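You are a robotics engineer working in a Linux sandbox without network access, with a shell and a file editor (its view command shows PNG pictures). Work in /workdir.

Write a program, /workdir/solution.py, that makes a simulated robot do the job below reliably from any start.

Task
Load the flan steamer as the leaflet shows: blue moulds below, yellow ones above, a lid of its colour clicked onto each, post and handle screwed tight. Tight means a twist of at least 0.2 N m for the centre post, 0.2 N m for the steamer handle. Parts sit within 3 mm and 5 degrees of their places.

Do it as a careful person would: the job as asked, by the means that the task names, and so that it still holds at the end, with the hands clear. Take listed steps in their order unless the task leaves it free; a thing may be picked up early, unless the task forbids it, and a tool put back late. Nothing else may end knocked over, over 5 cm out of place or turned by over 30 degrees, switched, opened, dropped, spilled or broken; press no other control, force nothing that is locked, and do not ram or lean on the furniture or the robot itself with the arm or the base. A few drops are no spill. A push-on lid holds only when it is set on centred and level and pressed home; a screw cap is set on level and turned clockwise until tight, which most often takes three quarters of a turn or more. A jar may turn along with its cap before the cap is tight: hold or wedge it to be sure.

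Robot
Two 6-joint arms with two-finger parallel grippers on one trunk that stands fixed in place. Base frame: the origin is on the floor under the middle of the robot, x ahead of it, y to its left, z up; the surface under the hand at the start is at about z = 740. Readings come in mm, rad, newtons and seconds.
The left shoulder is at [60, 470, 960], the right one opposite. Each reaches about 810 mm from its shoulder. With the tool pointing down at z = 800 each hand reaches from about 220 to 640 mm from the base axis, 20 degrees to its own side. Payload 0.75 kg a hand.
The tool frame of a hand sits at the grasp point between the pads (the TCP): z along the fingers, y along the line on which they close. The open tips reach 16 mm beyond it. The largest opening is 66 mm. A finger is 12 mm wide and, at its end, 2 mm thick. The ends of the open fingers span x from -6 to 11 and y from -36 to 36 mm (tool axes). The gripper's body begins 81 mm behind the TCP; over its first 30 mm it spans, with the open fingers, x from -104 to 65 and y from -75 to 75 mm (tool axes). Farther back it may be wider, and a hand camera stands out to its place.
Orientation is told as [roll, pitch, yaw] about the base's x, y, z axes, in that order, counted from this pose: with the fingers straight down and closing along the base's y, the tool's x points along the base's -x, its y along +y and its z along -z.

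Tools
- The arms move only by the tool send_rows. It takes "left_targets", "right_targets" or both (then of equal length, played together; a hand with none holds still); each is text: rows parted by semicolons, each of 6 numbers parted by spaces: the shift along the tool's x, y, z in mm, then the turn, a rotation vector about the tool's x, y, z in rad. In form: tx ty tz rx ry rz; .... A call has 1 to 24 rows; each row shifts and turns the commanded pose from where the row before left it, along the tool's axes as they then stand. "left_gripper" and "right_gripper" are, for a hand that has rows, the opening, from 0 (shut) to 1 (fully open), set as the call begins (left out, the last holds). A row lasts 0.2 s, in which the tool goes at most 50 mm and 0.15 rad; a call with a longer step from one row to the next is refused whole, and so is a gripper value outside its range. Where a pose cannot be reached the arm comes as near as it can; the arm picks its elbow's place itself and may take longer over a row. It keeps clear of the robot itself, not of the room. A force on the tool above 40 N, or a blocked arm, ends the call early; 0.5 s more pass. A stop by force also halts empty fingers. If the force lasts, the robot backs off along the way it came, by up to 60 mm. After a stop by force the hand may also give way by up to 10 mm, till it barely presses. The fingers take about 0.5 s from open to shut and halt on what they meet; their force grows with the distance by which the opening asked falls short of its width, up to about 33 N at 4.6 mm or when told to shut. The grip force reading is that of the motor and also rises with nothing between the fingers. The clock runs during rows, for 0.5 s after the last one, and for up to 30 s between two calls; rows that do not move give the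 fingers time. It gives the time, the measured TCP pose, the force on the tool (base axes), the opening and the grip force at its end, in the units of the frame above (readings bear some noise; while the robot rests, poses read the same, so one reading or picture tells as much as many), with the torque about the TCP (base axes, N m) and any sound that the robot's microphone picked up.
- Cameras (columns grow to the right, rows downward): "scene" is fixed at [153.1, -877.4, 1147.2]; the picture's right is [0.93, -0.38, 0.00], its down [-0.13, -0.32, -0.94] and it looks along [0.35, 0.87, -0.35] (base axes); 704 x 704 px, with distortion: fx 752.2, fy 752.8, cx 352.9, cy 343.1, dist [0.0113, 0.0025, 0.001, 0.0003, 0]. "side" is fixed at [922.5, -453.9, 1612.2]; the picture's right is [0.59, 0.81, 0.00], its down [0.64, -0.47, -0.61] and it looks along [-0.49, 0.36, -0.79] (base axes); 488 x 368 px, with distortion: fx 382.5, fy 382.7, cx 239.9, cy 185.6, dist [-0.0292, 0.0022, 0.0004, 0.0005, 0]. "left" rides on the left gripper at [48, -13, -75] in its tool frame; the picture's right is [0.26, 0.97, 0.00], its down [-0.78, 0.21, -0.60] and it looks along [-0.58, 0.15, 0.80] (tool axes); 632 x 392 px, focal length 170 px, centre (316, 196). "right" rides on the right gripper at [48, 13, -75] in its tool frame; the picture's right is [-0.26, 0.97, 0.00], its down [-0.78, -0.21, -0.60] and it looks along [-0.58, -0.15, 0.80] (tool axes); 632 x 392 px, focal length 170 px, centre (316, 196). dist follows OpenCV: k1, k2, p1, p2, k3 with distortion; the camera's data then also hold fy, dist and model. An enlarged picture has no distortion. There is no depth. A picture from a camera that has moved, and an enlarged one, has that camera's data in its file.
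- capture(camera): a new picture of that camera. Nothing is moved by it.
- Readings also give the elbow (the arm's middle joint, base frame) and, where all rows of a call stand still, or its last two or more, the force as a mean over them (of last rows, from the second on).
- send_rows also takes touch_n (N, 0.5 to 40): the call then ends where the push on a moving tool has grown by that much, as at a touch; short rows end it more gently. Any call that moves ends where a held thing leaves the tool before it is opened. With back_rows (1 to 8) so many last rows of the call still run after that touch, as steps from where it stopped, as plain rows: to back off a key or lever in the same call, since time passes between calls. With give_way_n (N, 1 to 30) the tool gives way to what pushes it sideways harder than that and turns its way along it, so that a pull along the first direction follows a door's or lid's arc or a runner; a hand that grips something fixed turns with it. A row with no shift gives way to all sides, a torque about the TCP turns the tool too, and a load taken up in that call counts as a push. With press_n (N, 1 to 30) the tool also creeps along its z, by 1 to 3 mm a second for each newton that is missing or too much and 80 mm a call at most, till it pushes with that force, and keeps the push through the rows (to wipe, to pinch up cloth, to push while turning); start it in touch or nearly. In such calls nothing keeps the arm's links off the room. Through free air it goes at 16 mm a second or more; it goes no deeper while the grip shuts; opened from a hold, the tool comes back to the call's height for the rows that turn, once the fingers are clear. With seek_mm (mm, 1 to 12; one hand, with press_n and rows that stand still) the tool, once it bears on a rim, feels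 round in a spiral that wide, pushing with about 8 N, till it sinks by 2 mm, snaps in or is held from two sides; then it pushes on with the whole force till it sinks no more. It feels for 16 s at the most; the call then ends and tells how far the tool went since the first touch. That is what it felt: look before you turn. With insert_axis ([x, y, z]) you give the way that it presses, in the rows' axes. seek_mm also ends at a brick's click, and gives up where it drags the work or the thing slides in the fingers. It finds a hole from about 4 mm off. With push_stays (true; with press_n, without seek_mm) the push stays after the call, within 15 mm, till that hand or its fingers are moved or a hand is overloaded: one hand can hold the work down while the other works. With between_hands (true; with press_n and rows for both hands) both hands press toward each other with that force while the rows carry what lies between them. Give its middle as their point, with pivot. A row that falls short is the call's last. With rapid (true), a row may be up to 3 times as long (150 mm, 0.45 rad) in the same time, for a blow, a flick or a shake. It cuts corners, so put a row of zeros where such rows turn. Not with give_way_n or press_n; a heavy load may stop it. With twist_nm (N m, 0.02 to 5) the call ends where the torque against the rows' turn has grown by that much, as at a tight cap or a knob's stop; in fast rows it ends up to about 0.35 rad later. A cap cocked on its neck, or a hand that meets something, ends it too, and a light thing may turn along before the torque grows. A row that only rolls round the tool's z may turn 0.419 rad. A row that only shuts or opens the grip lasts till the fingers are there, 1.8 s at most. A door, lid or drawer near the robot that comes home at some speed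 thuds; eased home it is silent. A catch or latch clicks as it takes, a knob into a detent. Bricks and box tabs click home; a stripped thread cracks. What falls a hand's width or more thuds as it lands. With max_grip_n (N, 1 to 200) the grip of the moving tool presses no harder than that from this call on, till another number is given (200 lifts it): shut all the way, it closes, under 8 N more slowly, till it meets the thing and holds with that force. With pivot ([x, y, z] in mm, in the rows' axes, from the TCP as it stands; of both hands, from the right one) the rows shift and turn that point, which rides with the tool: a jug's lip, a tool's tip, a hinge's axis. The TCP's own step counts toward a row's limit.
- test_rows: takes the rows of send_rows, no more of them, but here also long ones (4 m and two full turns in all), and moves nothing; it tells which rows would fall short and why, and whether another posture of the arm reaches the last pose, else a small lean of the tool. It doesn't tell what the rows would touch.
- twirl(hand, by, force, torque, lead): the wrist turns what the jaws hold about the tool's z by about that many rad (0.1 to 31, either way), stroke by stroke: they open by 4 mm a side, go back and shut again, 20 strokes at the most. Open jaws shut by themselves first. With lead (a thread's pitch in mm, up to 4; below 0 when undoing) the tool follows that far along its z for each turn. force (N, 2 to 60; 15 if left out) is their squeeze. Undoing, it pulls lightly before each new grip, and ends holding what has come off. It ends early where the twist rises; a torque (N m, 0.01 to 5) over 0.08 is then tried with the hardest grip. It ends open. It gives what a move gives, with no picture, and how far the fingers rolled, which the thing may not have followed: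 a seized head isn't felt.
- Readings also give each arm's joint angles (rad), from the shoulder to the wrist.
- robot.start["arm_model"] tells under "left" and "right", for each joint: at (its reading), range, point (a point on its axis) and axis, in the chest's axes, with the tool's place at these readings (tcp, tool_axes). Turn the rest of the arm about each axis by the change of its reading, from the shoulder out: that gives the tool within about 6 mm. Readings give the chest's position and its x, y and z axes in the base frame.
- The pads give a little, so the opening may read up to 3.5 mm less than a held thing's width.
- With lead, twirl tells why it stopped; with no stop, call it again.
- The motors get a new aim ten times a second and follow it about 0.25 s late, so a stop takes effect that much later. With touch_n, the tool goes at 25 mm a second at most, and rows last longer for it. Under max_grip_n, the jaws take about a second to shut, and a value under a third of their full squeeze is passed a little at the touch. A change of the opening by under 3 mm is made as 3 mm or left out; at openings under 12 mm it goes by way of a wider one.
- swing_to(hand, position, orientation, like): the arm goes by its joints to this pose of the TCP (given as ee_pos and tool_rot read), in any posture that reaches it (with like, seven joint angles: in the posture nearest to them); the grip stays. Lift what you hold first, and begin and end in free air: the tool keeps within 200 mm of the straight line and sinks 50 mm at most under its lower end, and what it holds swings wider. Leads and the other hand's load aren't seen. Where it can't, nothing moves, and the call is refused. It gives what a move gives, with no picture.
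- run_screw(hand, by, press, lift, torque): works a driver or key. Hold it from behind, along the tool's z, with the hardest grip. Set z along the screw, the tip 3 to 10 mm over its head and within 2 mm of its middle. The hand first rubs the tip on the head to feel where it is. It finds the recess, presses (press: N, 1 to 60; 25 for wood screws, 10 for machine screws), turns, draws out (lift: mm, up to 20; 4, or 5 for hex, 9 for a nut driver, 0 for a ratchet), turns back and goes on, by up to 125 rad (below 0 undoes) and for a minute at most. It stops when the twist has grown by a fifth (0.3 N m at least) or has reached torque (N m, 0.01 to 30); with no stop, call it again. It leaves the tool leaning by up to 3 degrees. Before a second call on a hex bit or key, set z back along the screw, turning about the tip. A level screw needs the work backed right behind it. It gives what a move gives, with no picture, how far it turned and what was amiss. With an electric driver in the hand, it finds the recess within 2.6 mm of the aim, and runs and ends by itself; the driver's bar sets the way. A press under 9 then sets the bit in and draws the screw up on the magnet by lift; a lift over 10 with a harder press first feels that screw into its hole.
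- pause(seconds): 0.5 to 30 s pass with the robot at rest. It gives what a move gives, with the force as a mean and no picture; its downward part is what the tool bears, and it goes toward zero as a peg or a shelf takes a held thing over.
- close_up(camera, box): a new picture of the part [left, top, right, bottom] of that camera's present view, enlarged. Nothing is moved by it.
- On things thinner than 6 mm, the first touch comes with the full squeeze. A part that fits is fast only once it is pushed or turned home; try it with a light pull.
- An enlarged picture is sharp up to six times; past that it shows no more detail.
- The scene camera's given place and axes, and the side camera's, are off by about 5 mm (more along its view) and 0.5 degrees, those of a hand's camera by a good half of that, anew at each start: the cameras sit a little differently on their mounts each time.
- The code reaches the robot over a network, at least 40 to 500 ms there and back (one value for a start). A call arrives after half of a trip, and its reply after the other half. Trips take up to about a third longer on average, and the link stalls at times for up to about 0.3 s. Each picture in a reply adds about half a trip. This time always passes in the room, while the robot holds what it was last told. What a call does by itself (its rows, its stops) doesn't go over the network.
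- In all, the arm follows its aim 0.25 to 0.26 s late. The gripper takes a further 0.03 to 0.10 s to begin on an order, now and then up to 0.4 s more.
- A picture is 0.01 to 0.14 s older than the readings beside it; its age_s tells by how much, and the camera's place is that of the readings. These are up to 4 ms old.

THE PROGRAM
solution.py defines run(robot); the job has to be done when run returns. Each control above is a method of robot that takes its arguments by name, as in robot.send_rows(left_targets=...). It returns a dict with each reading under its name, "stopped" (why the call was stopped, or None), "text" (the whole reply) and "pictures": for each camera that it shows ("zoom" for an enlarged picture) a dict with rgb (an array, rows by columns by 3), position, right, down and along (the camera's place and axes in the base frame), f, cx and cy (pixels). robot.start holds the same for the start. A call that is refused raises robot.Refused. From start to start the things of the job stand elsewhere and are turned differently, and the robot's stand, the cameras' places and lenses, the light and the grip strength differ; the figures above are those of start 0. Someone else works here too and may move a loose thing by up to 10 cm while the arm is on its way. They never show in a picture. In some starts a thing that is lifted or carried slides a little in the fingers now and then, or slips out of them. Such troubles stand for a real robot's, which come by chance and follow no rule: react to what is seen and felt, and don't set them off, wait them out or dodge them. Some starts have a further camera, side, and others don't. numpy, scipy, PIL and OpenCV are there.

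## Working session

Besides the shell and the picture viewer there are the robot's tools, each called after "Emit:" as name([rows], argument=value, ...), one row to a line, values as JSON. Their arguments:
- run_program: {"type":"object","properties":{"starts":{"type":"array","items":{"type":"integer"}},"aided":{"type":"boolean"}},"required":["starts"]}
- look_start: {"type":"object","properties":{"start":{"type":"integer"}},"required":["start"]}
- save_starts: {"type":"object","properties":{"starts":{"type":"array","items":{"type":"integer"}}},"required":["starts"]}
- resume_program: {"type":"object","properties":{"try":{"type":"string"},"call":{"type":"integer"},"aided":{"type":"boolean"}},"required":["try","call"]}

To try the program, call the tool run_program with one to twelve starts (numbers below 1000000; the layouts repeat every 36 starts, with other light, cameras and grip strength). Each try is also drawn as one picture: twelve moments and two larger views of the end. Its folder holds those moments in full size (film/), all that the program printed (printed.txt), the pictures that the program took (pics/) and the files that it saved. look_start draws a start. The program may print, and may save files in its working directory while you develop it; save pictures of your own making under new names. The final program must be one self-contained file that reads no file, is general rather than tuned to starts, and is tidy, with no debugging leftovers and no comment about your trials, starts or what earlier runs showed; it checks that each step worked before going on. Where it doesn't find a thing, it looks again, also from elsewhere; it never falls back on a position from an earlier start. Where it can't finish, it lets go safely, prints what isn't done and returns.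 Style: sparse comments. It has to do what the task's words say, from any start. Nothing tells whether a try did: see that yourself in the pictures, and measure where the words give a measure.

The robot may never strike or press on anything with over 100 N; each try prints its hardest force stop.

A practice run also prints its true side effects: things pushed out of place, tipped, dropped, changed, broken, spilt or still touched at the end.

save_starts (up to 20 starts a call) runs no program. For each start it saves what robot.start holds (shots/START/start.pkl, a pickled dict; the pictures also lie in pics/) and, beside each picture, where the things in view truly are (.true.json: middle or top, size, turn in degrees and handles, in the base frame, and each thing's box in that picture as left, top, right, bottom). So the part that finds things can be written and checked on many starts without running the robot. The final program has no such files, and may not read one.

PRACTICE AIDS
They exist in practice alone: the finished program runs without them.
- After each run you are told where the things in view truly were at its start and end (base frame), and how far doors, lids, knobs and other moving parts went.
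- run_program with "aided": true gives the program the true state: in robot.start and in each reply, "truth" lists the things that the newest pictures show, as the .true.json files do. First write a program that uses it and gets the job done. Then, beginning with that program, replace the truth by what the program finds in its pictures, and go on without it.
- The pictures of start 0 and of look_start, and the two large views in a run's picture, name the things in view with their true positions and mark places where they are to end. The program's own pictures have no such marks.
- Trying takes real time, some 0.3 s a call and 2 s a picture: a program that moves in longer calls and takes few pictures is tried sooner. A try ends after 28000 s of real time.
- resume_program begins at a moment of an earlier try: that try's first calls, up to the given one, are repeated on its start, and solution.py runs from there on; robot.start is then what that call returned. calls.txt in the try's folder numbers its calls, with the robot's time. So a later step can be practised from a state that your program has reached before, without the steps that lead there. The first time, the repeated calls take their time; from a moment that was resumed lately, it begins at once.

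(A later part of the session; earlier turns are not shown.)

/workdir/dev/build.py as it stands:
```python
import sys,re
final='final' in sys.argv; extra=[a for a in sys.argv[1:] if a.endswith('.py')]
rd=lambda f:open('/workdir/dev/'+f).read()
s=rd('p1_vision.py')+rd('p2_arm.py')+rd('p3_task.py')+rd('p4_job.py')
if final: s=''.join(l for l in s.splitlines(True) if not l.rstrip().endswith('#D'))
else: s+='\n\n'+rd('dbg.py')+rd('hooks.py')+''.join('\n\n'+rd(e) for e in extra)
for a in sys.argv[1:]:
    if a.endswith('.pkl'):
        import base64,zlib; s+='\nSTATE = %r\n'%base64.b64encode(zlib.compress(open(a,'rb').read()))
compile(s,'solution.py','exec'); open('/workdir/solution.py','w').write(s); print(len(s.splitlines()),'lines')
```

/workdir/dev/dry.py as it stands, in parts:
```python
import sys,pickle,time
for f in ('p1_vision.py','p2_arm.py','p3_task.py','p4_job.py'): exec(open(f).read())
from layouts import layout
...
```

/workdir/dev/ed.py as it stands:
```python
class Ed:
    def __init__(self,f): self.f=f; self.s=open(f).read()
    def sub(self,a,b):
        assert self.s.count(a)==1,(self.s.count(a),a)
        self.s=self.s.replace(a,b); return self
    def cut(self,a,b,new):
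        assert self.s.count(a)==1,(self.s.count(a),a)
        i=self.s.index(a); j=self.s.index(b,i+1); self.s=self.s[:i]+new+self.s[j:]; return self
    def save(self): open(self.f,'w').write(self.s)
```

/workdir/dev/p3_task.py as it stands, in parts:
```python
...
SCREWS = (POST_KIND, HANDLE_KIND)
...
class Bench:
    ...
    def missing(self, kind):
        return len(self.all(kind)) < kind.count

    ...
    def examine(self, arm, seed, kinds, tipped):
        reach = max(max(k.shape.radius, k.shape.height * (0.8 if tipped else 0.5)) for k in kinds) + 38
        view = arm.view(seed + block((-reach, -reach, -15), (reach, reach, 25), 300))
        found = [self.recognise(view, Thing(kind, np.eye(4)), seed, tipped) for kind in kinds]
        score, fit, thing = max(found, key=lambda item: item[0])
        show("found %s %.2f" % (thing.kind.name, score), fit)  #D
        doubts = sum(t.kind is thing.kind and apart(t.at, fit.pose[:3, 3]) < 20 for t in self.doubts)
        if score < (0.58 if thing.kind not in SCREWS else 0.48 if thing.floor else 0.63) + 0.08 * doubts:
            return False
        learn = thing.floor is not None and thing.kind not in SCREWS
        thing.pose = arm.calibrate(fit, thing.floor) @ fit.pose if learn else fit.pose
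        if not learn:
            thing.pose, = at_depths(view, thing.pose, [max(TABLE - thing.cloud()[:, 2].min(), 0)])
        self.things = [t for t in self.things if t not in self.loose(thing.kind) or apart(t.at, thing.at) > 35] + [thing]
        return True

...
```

View /workdir/dev/m.png

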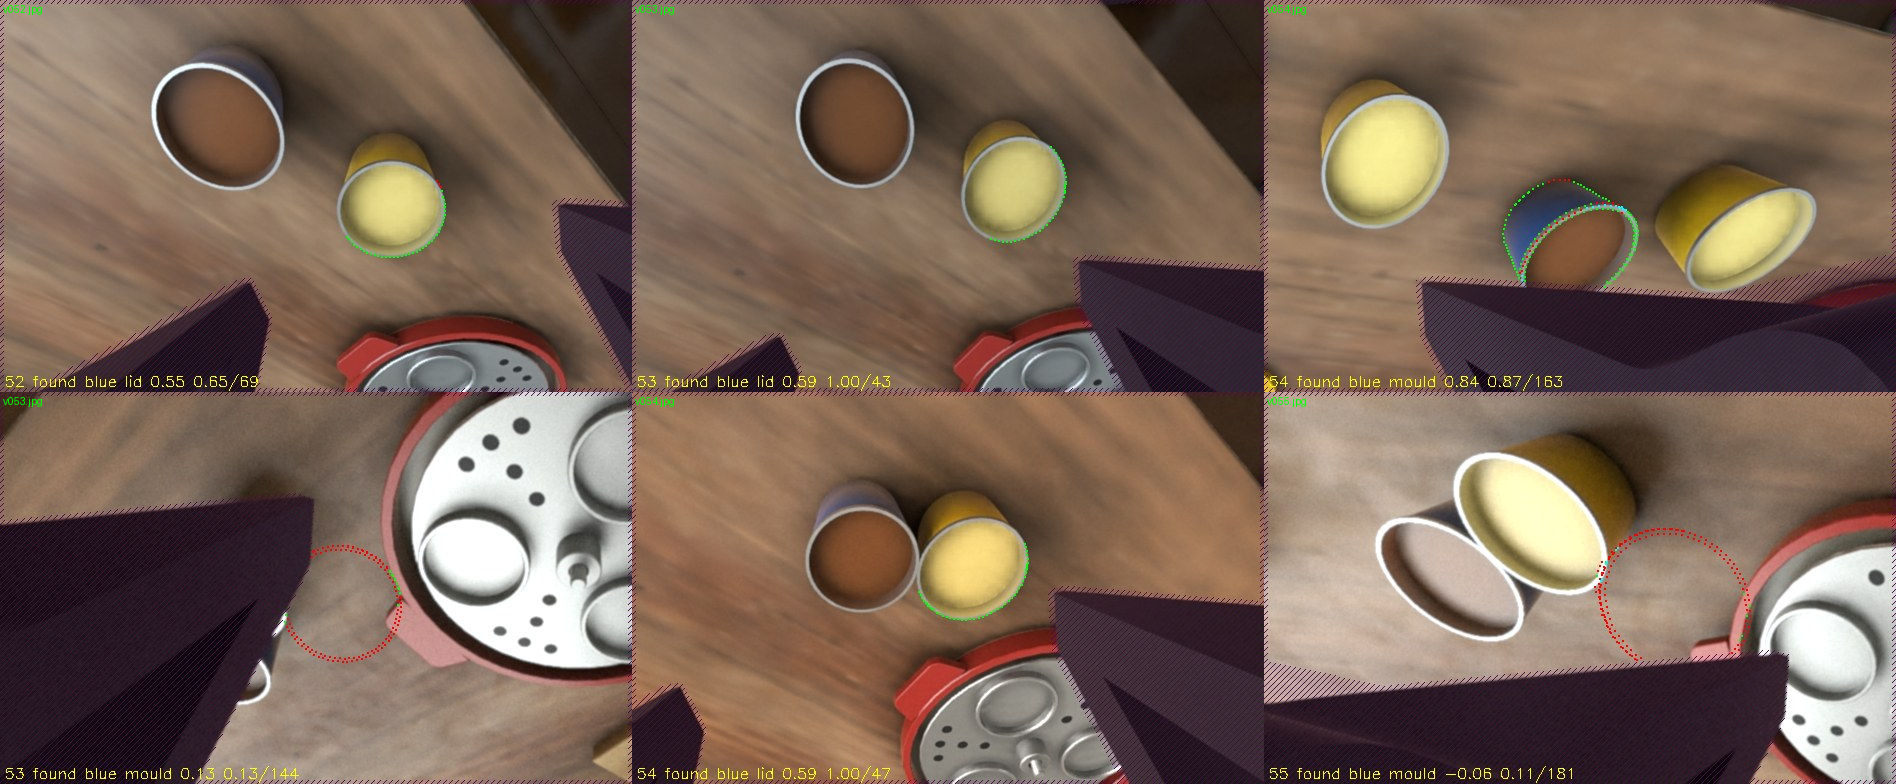

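```bash
cd /workdir/dev; python - <<'EOF'
from ed import Ed
e=Ed('p3_task.py')
e.sub('''        if score < (0.58 if thing.kind not in SCREWS else 0.48 if thing.floor else 0.63) + 0.08 * doubts:
''','''        least = 0.58 if thing.kind not in SCREWS else 0.48 if thing.floor else 0.63
        if score < least + 0.08 * doubts + 0.12 * (not self.missing(thing.kind)):
''')
e.save()
EOF
python build.py full.py; python dry.py 3
```

```text
1933 lines
3 8s R:r40/18>2 [l0,2.8] M:r25/-28>-2 M:l30/0>-1 M:l15/0>0 L:l15/-1>0 L:l15/1>-1 L:l10/1>2 P:l25/0>1 [l0,2.8] H:l35/0>T(456,-69) R:l15/2>1 [l0,2.8] M:l10/2>0 M:l10/-2>-1 M:l5/0>2 L:r30/0>-2 L:r15/0>T(360,-128) L:r15/0>T(312,-21) L:l25/-1>0 L:l15/-2>-1 H:l25/-1>1 [l0,2.8]
```

Emit:
run_program(starts=[20,21,22,23,24,25,46,49,78,76,54,121], aided=true)

```text
start 20: the program ran to its end; ended at 837 s after 626 calls; force stops 0; side effects: none; picture: runs/029_start20/film.png
truly, at the start (base frame, mm): steamer pan middle [440.0, 80.0, 764.0], turned -90.0 degrees; flan rack middle [512.0, 324.0, 750.0], turned -120.0 degrees; flan mould middle [299.0, 203.0, 762.0], turned -114.0 degrees; flan mould middle [304.0, -151.0, 762.0], turned -72.0 degrees; flan mould middle [309.0, 441.0, 762.0], turned -68.0 degrees; flan rack middle [555.0, -150.0, 750.0], turned 177.0 degrees; flan mould middle [415.0, -144.0, 762.0], turned -67.0 degrees; flan mould middle [318.0, 326.0, 762.0], turned -58.0 degrees; flan mould middle [412.0, -243.0, 762.0], turned -145.0 degrees; flan lid middle [304.0, -388.0, 752.0], turned 115.0 degrees; flan lid middle [689.0, 466.0, 752.0], turned -153.0 degrees; flan lid middle [633.0, -392.0, 752.0], turned -54.0 degrees; centre post middle [630.0, 145.0, 803.0], turned -90.0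 degrees; flan lid middle [308.0, 560.0, 752.0], turned -150.0 degrees; flan lid middle [521.0, -352.0, 752.0], turned 65.0 degrees; flan lid middle [501.0, 541.0, 752.0], turned -60.0 degrees
truly, at the end (base frame, mm): steamer pan middle [436.0, 83.0, 764.0], turned -91.0 degrees; flan rack middle [437.0, 82.0, 856.0], turned -92.0 degrees; flan mould middle [487.0, 83.0, 783.0], turned -115.0 degrees; flan mould middle [411.0, 36.0, 783.0], turned -71.0 degrees; flan mould middle [410.0, 128.0, 783.0], turned -105.0 degrees; flan rack middle [435.0, 83.0, 768.0], turned 151.0 degrees; flan mould middle [413.0, 128.0, 871.0], turned -79.0 degrees; flan mould middle [488.0, 81.0, 871.0], turned -80.0 degrees; flan mould middle [408.0, 37.0, 871.0], turned -124.0 degrees; flan lid middle [487.0, 83.0, 813.0], turned 170.0 degrees; flan lid middle [410.0, 128.0, 813.0], turned 167.0 degrees; flan lid middle [411.0, 36.0, 813.0], turned -7.0 degrees; centre post middle [436.0, 83.0, 827.0], turned -129.0 degrees; flan lid middle [413.0, 128.0, 900.0], turned 135.0 degrees; flan lid middle [408.0, 37.0, 900.0], turned 102.0 degrees; flan lid middle [488.0, 81.0, 900.0], turned -123.0 degrees
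The steamer is loaded. t 836.9 calls 626

start 21: the program ran to its end; ended at 918 s after 645 calls; force stops 0; side effects: none; picture: runs/029_start21/film.png
truly, at the start (base frame, mm): steamer pan middle [440.0, 80.0, 764.0], turned -90.0 degrees; flan rack middle [513.0, 317.0, 750.0], turned -96.0 degrees; flan mould middle [369.0, 293.0, 762.0], turned -83.0 degrees; flan mould middle [666.0, -312.0, 762.0], turned -153.0 degrees; flan mould middle [501.0, 557.0, 762.0], turned 94.0 degrees; flan rack middle [502.0, -150.0, 750.0], turned -8.0 degrees; flan mould middle [332.0, -100.0, 762.0], turned -111.0 degrees; flan mould middle [443.0, 470.0, 762.0], turned -175.0 degrees; flan mould middle [329.0, -254.0, 762.0], turned -60.0 degrees; flan lid middle [330.0, -395.0, 752.0], turned 168.0 degrees; flan lid middle [716.0, 348.0, 752.0], turned -178.0 degrees; flan lid middle [581.0, -374.0, 752.0], turned 90.0 degrees; centre post middle [611.0, 89.0, 803.0], turned -97.0 degrees; flan lid middle [331.0, 467.0, 752.0], turned -165.0 degrees; flan lid middle [445.0, -304.0, 752.0], turned -108.0 degrees; flan lid middle [624.0, 485.0, 752.0], turned -59.0 degrees
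truly, at the end (base frame, mm): steamer pan middle [440.0, 81.0, 764.0], turned -90.0 degrees; flan rack middle [439.0, 80.0, 856.0], turned -91.0 degrees; flan mould middle [491.0, 82.0, 783.0], turned -97.0 degrees; flan mould middle [414.0, 35.0, 783.0], turned -117.0 degrees; flan mould middle [412.0, 125.0, 783.0], turned 31.0 degrees; flan rack middle [440.0, 81.0, 768.0], turned 31.0 degrees; flan mould middle [413.0, 126.0, 871.0], turned -93.0 degrees; flan mould middle [489.0, 80.0, 871.0], turned 143.0 degrees; flan mould middle [411.0, 36.0, 871.0], turned -43.0 degrees; flan lid middle [491.0, 82.0, 813.0], turned -115.0 degrees; flan lid middle [412.0, 125.0, 813.0], turned 140.0 degrees; flan lid middle [414.0, 35.0, 813.0], turned 129.0 degrees; centre post middle [440.0, 81.0, 827.0], turned 72.0 degrees; flan lid middle [489.0, 80.0, 901.0], turned 118.0 degrees; flan lid middle [411.0, 36.0, 900.0], turned -60.0 degrees; flan lid middle [413.0, 126.0, 900.0], turned -106.0 degrees
While setting a post in its place: the post slipped out of the fingers.
While setting a post in its place: the post is not where it was.
The steamer is loaded. t 917.9 calls 645

start 22: the program ran to its end; ended at 969 s after 653 calls; force stops 0; side effects: none; picture: runs/029_start22/film.png
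truly, at the start (base frame, mm): steamer pan middle [440.0, 80.0, 764.0], turned -90.0 degrees; flan rack middle [535.0, 324.0, 750.0], turned -12.0 degrees; flan mould middle [368.0, 240.0, 762.0], turned -72.0 degrees; flan mould middle [295.0, -150.0, 762.0], turned -80.0 degrees; flan mould middle [325.0, 600.0, 762.0], turned -62.0 degrees; flan rack middle [496.0, -160.0, 750.0], turned -15.0 degrees; flan mould middle [302.0, -20.0, 762.0], turned -88.0 degrees; flan mould middle [381.0, 331.0, 762.0], turned -80.0 degrees; flan mould middle [323.0, -269.0, 762.0], turned -80.0 degrees; flan lid middle [429.0, -315.0, 752.0], turned -11.0 degrees; flan lid middle [472.0, 551.0, 752.0], turned -67.0 degrees; flan lid middle [719.0, -163.0, 752.0], turned -62.0 degrees; centre post middle [593.0, 95.0, 803.0], turned -89.0 degrees; flan lid middle [336.0, 466.0, 752.0], turned -85.0 degrees; flan lid middle [696.0, -401.0, 752.0], turned 67.0 degrees; flan lid middle [684.0, 433.0, 752.0], turned 85.0 degrees
truly, at the end (base frame, mm): steamer pan middle [438.0, 81.0, 764.0], turned -90.0 degrees; flan rack middle [438.0, 80.0, 856.0], turned -91.0 degrees; flan mould middle [413.0, 126.0, 783.0], turned -86.0 degrees; flan mould middle [414.0, 34.0, 783.0], turned -72.0 degrees; flan mould middle [489.0, 82.0, 783.0], turned -127.0 degrees; flan rack middle [439.0, 82.0, 768.0], turned 32.0 degrees; flan mould middle [415.0, 126.0, 871.0], turned -77.0 degrees; flan mould middle [489.0, 81.0, 871.0], turned -98.0 degrees; flan mould middle [411.0, 35.0, 871.0], turned -93.0 degrees; flan lid middle [489.0, 82.0, 813.0], turned 33.0 degrees; flan lid middle [413.0, 126.0, 813.0], turned -122.0 degrees; flan lid middle [414.0, 34.0, 813.0], turned -20.0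 degrees; centre post middle [438.0, 81.0, 827.0], turned -126.0 degrees; flan lid middle [415.0, 126.0, 900.0], turned -136.0 degrees; flan lid middle [411.0, 35.0, 900.0], turned 121.0 degrees; flan lid middle [489.0, 81.0, 901.0], turned 42.0 degrees
While setting a blue lid in its place: the blue lid slipped out of the fingers.
The steamer is loaded. t 968.1 calls 653

start 23: the program ran to its end; ended at 755 s after 649 calls; force stops 0; side effects: none; picture: runs/029_start23/film.png
truly, at the start (base frame, mm): steamer pan middle [440.0, 180.0, 764.0], turned -90.0 degrees; flan rack middle [557.0, 413.0, 750.0], turned 175.0 degrees; flan mould middle [422.0, 354.0, 762.0], turned -87.0 degrees; flan mould middle [397.0, -46.0, 762.0], turned -94.0 degrees; flan mould middle [336.0, 536.0, 762.0], turned -22.0 degrees; flan rack middle [541.0, -53.0, 750.0], turned -3.0 degrees; flan mould middle [294.0, 69.0, 762.0], turned -93.0 degrees; flan mould middle [327.0, 439.0, 762.0], turned -120.0 degrees; flan mould middle [335.0, -163.0, 762.0], turned 19.0 degrees; flan lid middle [298.0, -285.0, 752.0], turned 105.0 degrees; flan lid middle [455.0, 679.0, 752.0], turned 143.0 degrees; flan lid middle [677.0, -220.0, 752.0], turned -104.0 degrees; centre post middle [624.0, 208.0, 803.0], turned -82.0 degrees; flan lid middle [463.0, 586.0, 752.0], turned -94.0 degrees; flan lid middle [420.0, -281.0, 752.0], turned -96.0 degrees; flan lid middle [598.0, 594.0, 752.0], turned -6.0 degrees
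truly, at the end (base frame, mm): steamer pan middle [438.0, 181.0, 764.0], turned -90.0 degrees; flan rack middle [438.0, 182.0, 856.0], turned 147.0 degrees; flan mould middle [489.0, 183.0, 783.0], turned -101.0 degrees; flan mould middle [413.0, 225.0, 783.0], turned -78.0 degrees; flan mould middle [414.0, 136.0, 783.0], turned -73.0 degrees; flan rack middle [440.0, 181.0, 768.0], turned 31.0 degrees; flan mould middle [411.0, 139.0, 871.0], turned -80.0 degrees; flan mould middle [489.0, 180.0, 871.0], turned -151.0 degrees; flan mould middle [414.0, 228.0, 871.0], turned 45.0 degrees; flan lid middle [489.0, 183.0, 813.0], turned 137.0 degrees; flan lid middle [413.0, 225.0, 813.0], turned 71.0 degrees; flan lid middle [414.0, 136.0, 813.0], turned -64.0 degrees; centre post middle [438.0, 181.0, 827.0], turned -120.0 degrees; flan lid middle [411.0, 139.0, 901.0], turned -152.0 degrees; flan lid middle [414.0, 228.0, 900.0], turned -42.0 degrees; flan lid middle [489.0, 180.0, 900.0], turned -63.0 degrees
While setting a rack in its place: the left hand can't reach [534. -34. 786.].
While setting a blue lid in its place: the left hand can't reach [425. -90. 772.].
While setting a yellow lid in its place: the yellow lid is not where it was.
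While setting a yellow lid in its place: the left hand can't reach [ 412. -136.  789.].
The steamer is loaded. t 754.6 calls 649

start 24: the program ran to its end; ended at 811 s after 651 calls; force stops 0; side effects: none; picture: runs/029_start24/film.png
truly, at the start (base frame, mm): steamer pan middle [440.0, 80.0, 764.0], turned -90.0 degrees; flan rack middle [504.0, 332.0, 750.0], turned -86.0 degrees; flan mould middle [291.0, 181.0, 762.0], turned -80.0 degrees; flan mould middle [308.0, -177.0, 762.0], turned 100.0 degrees; flan mould middle [332.0, 421.0, 762.0], turned -72.0 degrees; flan rack middle [509.0, -157.0, 750.0], turned 80.0 degrees; flan mould middle [298.0, -70.0, 762.0], turned -99.0 degrees; flan mould middle [325.0, 307.0, 762.0], turned -84.0 degrees; flan mould middle [319.0, -276.0, 762.0], turned -144.0 degrees; flan lid middle [299.0, -380.0, 752.0], turned -159.0 degrees; flan lid middle [458.0, 475.0, 752.0], turned -90.0 degrees; flan lid middle [555.0, -375.0, 752.0], turned 96.0 degrees; centre post middle [594.0, 126.0, 803.0], turned -94.0 degrees; flan lid middle [343.0, 569.0, 752.0], turned 16.0 degrees; flan lid middle [445.0, -351.0, 752.0], turned -108.0 degrees; flan lid middle [669.0, 507.0, 752.0], turned 38.0 degrees
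truly, at the end (base frame, mm): steamer pan middle [440.0, 80.0, 764.0], turned -90.0 degrees; flan rack middle [440.0, 80.0, 856.0], turned -91.0 degrees; flan mould middle [415.0, 124.0, 783.0], turned -77.0 degrees; flan mould middle [413.0, 34.0, 783.0], turned 102.0 degrees; flan mould middle [490.0, 81.0, 783.0], turned -104.0 degrees; flan rack middle [439.0, 80.0, 768.0], turned 150.0 degrees; flan mould middle [416.0, 125.0, 871.0], turned -78.0 degrees; flan mould middle [491.0, 80.0, 871.0], turned -100.0 degrees; flan mould middle [412.0, 35.0, 871.0], turned -142.0 degrees; flan lid middle [490.0, 81.0, 813.0], turned -110.0 degrees; flan lid middle [415.0, 124.0, 813.0], turned -153.0 degrees; flan lid middle [413.0, 34.0, 813.0], turned 129.0 degrees; centre post middle [440.0, 80.0, 827.0], turned -134.0 degrees; flan lid middle [491.0, 80.0, 901.0], turned -7.0 degrees; flan lid middle [412.0, 35.0, 900.0], turned -72.0 degrees; flan lid middle [416.0, 125.0, 900.0], turned -11.0 degrees
The steamer is loaded. t 810.8 calls 651

start 25: the program ran to its end; ended at 133 s after 91 calls; force stops 0; side effects: none; picture: runs/029_start25/film.png
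truly, at the start (base frame, mm): steamer pan middle [440.0, 30.0, 764.0], turned -90.0 degrees; flan rack middle [514.0, 305.0, 750.0], turned -91.0 degrees; flan mould middle [287.0, 143.0, 762.0], turned -90.0 degrees; flan mould middle [464.0, -363.0, 762.0], turned 81.0 degrees; flan mould middle [347.0, 379.0, 762.0], turned -29.0 degrees; flan rack middle [475.0, -216.0, 750.0], turned 90.0 degrees; flan mould middle [317.0, -147.0, 762.0], turned 100.0 degrees; flan mould middle [290.0, 240.0, 762.0], turned -100.0 degrees; flan mould middle [548.0, -356.0, 762.0], turned 9.0 degrees; flan lid middle [372.0, -389.0, 752.0], turned 154.0 degrees; flan lid middle [676.0, 305.0, 752.0], turned -6.0 degrees; flan lid middle [674.0, -268.0, 752.0], turned -178.0 degrees; centre post middle [588.0, 143.0, 803.0], turned -67.0 degrees; flan lid middle [404.0, 504.0, 752.0], turned 143.0 degrees; flan lid middle [588.0, -442.0, 752.0], turned -87.0 degrees; flan lid middle [554.0, 488.0, 752.0], turned -32.0 degrees
truly, at the end (base frame, mm): steamer pan middle [440.0, 30.0, 764.0], turned -90.0 degrees; flan rack middle [514.0, 305.0, 750.0], turned -91.0 degrees; flan mould middle [287.0, 143.0, 762.0], turned -90.0 degrees; flan mould middle [464.0, -363.0, 762.0], turned 81.0 degrees; flan mould middle [347.0, 379.0, 762.0], turned -29.0 degrees; flan rack middle [440.0, 31.0, 768.0], turned 111.0 degrees; flan mould middle [317.0, -147.0, 762.0], turned 100.0 degrees; flan mould middle [290.0, 240.0, 762.0], turned -100.0 degrees; flan mould middle [548.0, -356.0, 762.0], turned 9.0 degrees; flan lid middle [372.0, -389.0, 752.0], turned 154.0 degrees; flan lid middle [676.0, 305.0, 752.0], turned -6.0 degrees; flan lid middle [674.0, -268.0, 752.0], turned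 -178.0 degrees; centre post middle [588.0, 143.0, 803.0], turned -67.0 degrees; flan lid middle [404.0, 504.0, 752.0], turned 143.0 degrees; flan lid middle [588.0, -442.0, 752.0], turned -87.0 degrees; flan lid middle [554.0, 488.0, 752.0], turned -32.0 degrees
While turning the rack: the left hand has no way to [445.  26. 832.].
While turning the rack: the left hand has no way to [445.  25. 832.].
While turning the rack: the left hand has no way to [445.  26. 832.].
While turning the rack: the left hand has no way to [445.  26. 832.].
stopped

start 46: the program ran to its end; ended at 940 s after 691 calls; force stops 0; side effects: none; picture: runs/029_start46/film.png
truly, at the start (base frame, mm): steamer pan middle [440.0, 180.0, 764.0], turned -90.0 degrees; flan rack middle [483.0, 426.0, 750.0], turned -96.0 degrees; flan mould middle [297.0, 309.0, 762.0], turned -71.0 degrees; flan mould middle [309.0, -57.0, 762.0], turned -93.0 degrees; flan mould middle [505.0, 618.0, 762.0], turned 120.0 degrees; flan rack middle [531.0, -68.0, 750.0], turned -9.0 degrees; flan mould middle [301.0, 63.0, 762.0], turned -179.0 degrees; flan mould middle [302.0, 400.0, 762.0], turned -13.0 degrees; flan mould middle [347.0, -198.0, 762.0], turned 98.0 degrees; flan lid middle [412.0, -299.0, 752.0], turned 74.0 degrees; flan lid middle [323.0, 534.0, 752.0], turned 57.0 degrees; flan lid middle [529.0, -304.0, 752.0], turned -32.0 degrees; centre post middle [600.0, 219.0, 803.0], turned -76.0 degrees; flan lid middle [311.0, 653.0, 752.0], turned 83.0 degrees; flan lid middle [700.0, -207.0, 752.0], turned -45.0 degrees; flan lid middle [707.0, 575.0, 752.0], turned 82.0 degrees
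truly, at the end (base frame, mm): steamer pan middle [439.0, 181.0, 764.0], turned -90.0 degrees; flan rack middle [439.0, 179.0, 856.0], turned -90.0 degrees; flan mould middle [414.0, 223.0, 783.0], turned -76.0 degrees; flan mould middle [413.0, 135.0, 783.0], turned -77.0 degrees; flan mould middle [489.0, 181.0, 783.0], turned 68.0 degrees; flan rack middle [440.0, 181.0, 768.0], turned 31.0 degrees; flan mould middle [490.0, 180.0, 871.0], turned -157.0 degrees; flan mould middle [415.0, 225.0, 871.0], turned -46.0 degrees; flan mould middle [414.0, 137.0, 871.0], turned 129.0 degrees; flan lid middle [489.0, 181.0, 813.0], turned 115.0 degrees; flan lid middle [414.0, 223.0, 813.0], turned -2.0 degrees; flan lid middle [413.0, 135.0, 813.0], turned 21.0 degrees; centre post middle [439.0, 181.0, 827.0], turned -119.0 degrees; flan lid middle [415.0, 225.0, 900.0], turned -2.0 degrees; flan lid middle [414.0, 137.0, 900.0], turned -12.0 degrees; flan lid middle [490.0, 180.0, 900.0], turned 34.0 degrees
While setting a rack in its place: the rack is not where it was.
The steamer is loaded. t 939.8 calls 691

start 49: the program ran to its end; ended at 906 s after 771 calls; force stops 0; side effects: none; picture: runs/029_start49/film.png
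truly, at the start (base frame, mm): steamer pan middle [440.0, 80.0, 764.0], turned -90.0 degrees; flan rack middle [495.0, 319.0, 750.0], turned -65.0 degrees; flan mould middle [311.0, 236.0, 762.0], turned -97.0 degrees; flan mould middle [447.0, -380.0, 762.0], turned 76.0 degrees; flan mould middle [501.0, 596.0, 762.0], turned 159.0 degrees; flan rack middle [588.0, -193.0, 750.0], turned -89.0 degrees; flan mould middle [348.0, -162.0, 762.0], turned 15.0 degrees; flan mould middle [406.0, 585.0, 762.0], turned 177.0 degrees; flan mould middle [306.0, -262.0, 762.0], turned -82.0 degrees; flan lid middle [349.0, -347.0, 752.0], turned -171.0 degrees; flan lid middle [503.0, 487.0, 752.0], turned -75.0 degrees; flan lid middle [675.0, -391.0, 752.0], turned 115.0 degrees; centre post middle [642.0, 140.0, 803.0], turned -98.0 degrees; flan lid middle [748.0, 470.0, 752.0], turned 172.0 degrees; flan lid middle [442.0, -169.0, 752.0], turned -110.0 degrees; flan lid middle [740.0, 321.0, 752.0], turned -149.0 degrees
truly, at the end (base frame, mm): steamer pan middle [439.0, 81.0, 764.0], turned -90.0 degrees; flan rack middle [438.0, 80.0, 856.0], turned -90.0 degrees; flan mould middle [414.0, 124.0, 783.0], turned -122.0 degrees; flan mould middle [415.0, 34.0, 783.0], turned 124.0 degrees; flan mould middle [492.0, 83.0, 783.0], turned 112.0 degrees; flan rack middle [439.0, 79.0, 768.0], turned -89.0 degrees; flan mould middle [413.0, 126.0, 871.0], turned 37.0 degrees; flan mould middle [488.0, 81.0, 871.0], turned 115.0 degrees; flan mould middle [411.0, 35.0, 871.0], turned -99.0 degrees; flan lid middle [414.0, 124.0, 813.0], turned -101.0 degrees; flan lid middle [492.0, 83.0, 813.0], turned -113.0 degrees; flan lid middle [415.0, 34.0, 813.0], turned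 164.0 degrees; centre post middle [439.0, 81.0, 827.0], turned -136.0 degrees; flan lid middle [488.0, 81.0, 901.0], turned 131.0 degrees; flan lid middle [411.0, 35.0, 900.0], turned -90.0 degrees; flan lid middle [413.0, 126.0, 900.0], turned 167.0 degrees
While setting a blue mould in its place: the blue mould is not where it was.
While setting a blue lid in its place: the blue lid doesn't go into its place.
While setting a blue lid in its place: the blue lid doesn't go into its place.
The steamer is loaded. t 905.8 calls 771

start 78: the program ran to its end; ended at 775 s after 613 calls; force stops 0; side effects: none; picture: runs/029_start78/film.png
truly, at the start (base frame, mm): steamer pan middle [440.0, 80.0, 764.0], turned -90.0 degrees; flan rack middle [495.0, 319.0, 750.0], turned -65.0 degrees; flan mould middle [297.0, 142.0, 762.0], turned -99.0 degrees; flan mould middle [423.0, -96.0, 762.0], turned 3.0 degrees; flan mould middle [572.0, 497.0, 762.0], turned 72.0 degrees; flan rack middle [578.0, -163.0, 750.0], turned 165.0 degrees; flan mould middle [328.0, -125.0, 762.0], turned -87.0 degrees; flan mould middle [321.0, 353.0, 762.0], turned -66.0 degrees; flan mould middle [405.0, -277.0, 762.0], turned -169.0 degrees; flan lid middle [304.0, -333.0, 752.0], turned 25.0 degrees; flan lid middle [445.0, 548.0, 752.0], turned 109.0 degrees; flan lid middle [688.0, -328.0, 752.0], turned 159.0 degrees; centre post middle [583.0, 97.0, 803.0], turned -92.0 degrees; flan lid middle [348.0, 541.0, 752.0], turned -177.0 degrees; flan lid middle [507.0, -388.0, 752.0], turned -133.0 degrees; flan lid middle [667.0, 473.0, 752.0], turned -111.0 degrees
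truly, at the end (base frame, mm): steamer pan middle [438.0, 81.0, 764.0], turned -90.0 degrees; flan rack middle [439.0, 80.0, 856.0], turned -90.0 degrees; flan mould middle [489.0, 83.0, 783.0], turned -88.0 degrees; flan mould middle [415.0, 34.0, 783.0], turned 11.0 degrees; flan mould middle [411.0, 125.0, 783.0], turned 21.0 degrees; flan rack middle [437.0, 81.0, 768.0], turned 152.0 degrees; flan mould middle [414.0, 125.0, 871.0], turned -73.0 degrees; flan mould middle [489.0, 81.0, 871.0], turned -82.0 degrees; flan mould middle [412.0, 36.0, 871.0], turned -133.0 degrees; flan lid middle [411.0, 125.0, 813.0], turned 82.0 degrees; flan lid middle [489.0, 83.0, 813.0], turned 62.0 degrees; flan lid middle [415.0, 34.0, 813.0], turned -162.0 degrees; centre post middle [438.0, 81.0, 827.0], turned -129.0 degrees; flan lid middle [414.0, 125.0, 900.0], turned 120.0 degrees; flan lid middle [412.0, 36.0, 901.0], turned -88.0 degrees; flan lid middle [489.0, 81.0, 901.0], turned -153.0 degrees
The steamer is loaded. t 774.7 calls 613

start 76: the program ran to its end; ended at 949 s after 682 calls; force stops 0; side effects: none; picture: runs/029_start76/film.png
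truly, at the start (base frame, mm): steamer pan middle [440.0, 180.0, 764.0], turned -90.0 degrees; flan rack middle [489.0, 399.0, 750.0], turned -89.0 degrees; flan mould middle [300.0, 264.0, 762.0], turned -105.0 degrees; flan mould middle [321.0, -48.0, 762.0], turned -91.0 degrees; flan mould middle [326.0, 495.0, 762.0], turned -95.0 degrees; flan rack middle [478.0, -68.0, 750.0], turned 90.0 degrees; flan mould middle [299.0, 120.0, 762.0], turned -73.0 degrees; flan mould middle [296.0, 392.0, 762.0], turned -99.0 degrees; flan mould middle [344.0, -156.0, 762.0], turned -13.0 degrees; flan lid middle [351.0, -256.0, 752.0], turned -66.0 degrees; flan lid middle [593.0, 605.0, 752.0], turned 94.0 degrees; flan lid middle [686.0, -187.0, 752.0], turned 86.0 degrees; centre post middle [605.0, 208.0, 803.0], turned -96.0 degrees; flan lid middle [399.0, 660.0, 752.0], turned 148.0 degrees; flan lid middle [499.0, -237.0, 752.0], turned 16.0 degrees; flan lid middle [770.0, 425.0, 752.0], turned 87.0 degrees
truly, at the end (base frame, mm): steamer pan middle [439.0, 180.0, 764.0], turned -90.0 degrees; flan rack middle [439.0, 180.0, 856.0], turned -89.0 degrees; flan mould middle [489.0, 179.0, 783.0], turned -96.0 degrees; flan mould middle [415.0, 225.0, 783.0], turned -66.0 degrees; flan mould middle [411.0, 136.0, 783.0], turned -140.0 degrees; flan rack middle [438.0, 180.0, 768.0], turned 149.0 degrees; flan mould middle [489.0, 181.0, 871.0], turned -89.0 degrees; flan mould middle [411.0, 226.0, 871.0], turned -118.0 degrees; flan mould middle [414.0, 137.0, 871.0], turned 4.0 degrees; flan lid middle [489.0, 179.0, 813.0], turned -38.0 degrees; flan lid middle [415.0, 225.0, 813.0], turned 34.0 degrees; flan lid middle [411.0, 136.0, 813.0], turned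 130.0 degrees; centre post middle [439.0, 180.0, 827.0], turned -134.0 degrees; flan lid middle [414.0, 137.0, 901.0], turned 74.0 degrees; flan lid middle [411.0, 226.0, 900.0], turned 57.0 degrees; flan lid middle [489.0, 181.0, 901.0], turned 56.0 degrees
While setting a blue lid in its place: the blue lid doesn't go into its place.
While setting a blue lid in its place: the blue lid doesn't go into its place.
The steamer is loaded. t 948.2 calls 682

start 54: the program ran to its end; ended at 946 s after 673 calls; force stops 0; side effects: none; picture: runs/029_start54/film.png
truly, at the start (base frame, mm): steamer pan middle [440.0, 80.0, 764.0], turned -90.0 degrees; flan rack middle [467.0, 293.0, 750.0], turned 89.0 degrees; flan mould middle [288.0, 236.0, 762.0], turned -94.0 degrees; flan mould middle [661.0, -226.0, 762.0], turned -15.0 degrees; flan mould middle [297.0, 434.0, 762.0], turned 171.0 degrees; flan rack middle [486.0, -168.0, 750.0], turned 5.0 degrees; flan mould middle [351.0, -91.0, 762.0], turned -87.0 degrees; flan mould middle [323.0, 315.0, 762.0], turned -85.0 degrees; flan mould middle [330.0, -320.0, 762.0], turned 26.0 degrees; flan lid middle [307.0, -413.0, 752.0], turned 74.0 degrees; flan lid middle [493.0, 489.0, 752.0], turned 12.0 degrees; flan lid middle [521.0, -391.0, 752.0], turned 164.0 degrees; centre post middle [591.0, 139.0, 803.0], turned -94.0 degrees; flan lid middle [367.0, 554.0, 752.0], turned -171.0 degrees; flan lid middle [332.0, -202.0, 752.0], turned -95.0 degrees; flan lid middle [704.0, 366.0, 752.0], turned 81.0 degrees
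truly, at the end (base frame, mm): steamer pan middle [438.0, 81.0, 764.0], turned -90.0 degrees; flan rack middle [439.0, 81.0, 856.0], turned 30.0 degrees; flan mould middle [489.0, 83.0, 783.0], turned -89.0 degrees; flan mould middle [412.0, 36.0, 783.0], turned 9.0 degrees; flan mould middle [413.0, 126.0, 783.0], turned 121.0 degrees; flan rack middle [439.0, 81.0, 768.0], turned 31.0 degrees; flan mould middle [413.0, 125.0, 871.0], turned -62.0 degrees; flan mould middle [489.0, 80.0, 871.0], turned -104.0 degrees; flan mould middle [411.0, 35.0, 871.0], turned 73.0 degrees; flan lid middle [489.0, 83.0, 813.0], turned 148.0 degrees; flan lid middle [413.0, 126.0, 813.0], turned -43.0 degrees; flan lid middle [412.0, 36.0, 813.0], turned -157.0 degrees; centre post middle [438.0, 81.0, 827.0], turned -137.0 degrees; flan lid middle [413.0, 125.0, 901.0], turned 127.0 degrees; flan lid middle [411.0, 35.0, 901.0], turned -84.0 degrees; flan lid middle [489.0, 80.0, 901.0], turned 49.0 degrees
While setting a rack in its place: the rack is not where it was.
The steamer is loaded. t 945.2 calls 673

start 121: the program ran to its end; ended at 808 s after 645 calls; force stops 0; side effects: none; picture: runs/029_start121/film.png
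truly, at the start (base frame, mm): steamer pan middle [440.0, 80.0, 764.0], turned -90.0 degrees; flan rack middle [495.0, 319.0, 750.0], turned -65.0 degrees; flan mould middle [311.0, 236.0, 762.0], turned -97.0 degrees; flan mould middle [447.0, -380.0, 762.0], turned 76.0 degrees; flan mould middle [501.0, 596.0, 762.0], turned 159.0 degrees; flan rack middle [588.0, -193.0, 750.0], turned -89.0 degrees; flan mould middle [348.0, -162.0, 762.0], turned 15.0 degrees; flan mould middle [406.0, 585.0, 762.0], turned 177.0 degrees; flan mould middle [306.0, -262.0, 762.0], turned -82.0 degrees; flan lid middle [349.0, -347.0, 752.0], turned -171.0 degrees; flan lid middle [503.0, 487.0, 752.0], turned -75.0 degrees; flan lid middle [675.0, -391.0, 752.0], turned 115.0 degrees; centre post middle [642.0, 139.0, 803.0], turned -98.0 degrees; flan lid middle [748.0, 470.0, 752.0], turned 172.0 degrees; flan lid middle [442.0, -169.0, 752.0], turned -110.0 degrees; flan lid middle [740.0, 321.0, 752.0], turned -149.0 degrees
truly, at the end (base frame, mm): steamer pan middle [439.0, 80.0, 764.0], turned -90.0 degrees; flan rack middle [440.0, 80.0, 856.0], turned -90.0 degrees; flan mould middle [490.0, 81.0, 783.0], turned -103.0 degrees; flan mould middle [414.0, 35.0, 783.0], turned 118.0 degrees; flan mould middle [415.0, 125.0, 783.0], turned 85.0 degrees; flan rack middle [440.0, 80.0, 768.0], turned -89.0 degrees; flan mould middle [415.0, 127.0, 871.0], turned 30.0 degrees; flan mould middle [490.0, 81.0, 871.0], turned 117.0 degrees; flan mould middle [414.0, 35.0, 871.0], turned -101.0 degrees; flan lid middle [490.0, 81.0, 813.0], turned -110.0 degrees; flan lid middle [415.0, 125.0, 813.0], turned -134.0 degrees; flan lid middle [414.0, 35.0, 813.0], turned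 161.0 degrees; centre post middle [439.0, 80.0, 827.0], turned -137.0 degrees; flan lid middle [490.0, 81.0, 901.0], turned 134.0 degrees; flan lid middle [414.0, 35.0, 900.0], turned -87.0 degrees; flan lid middle [415.0, 127.0, 900.0], turned 161.0 degrees
The steamer is loaded. t 807.3 calls 645
```

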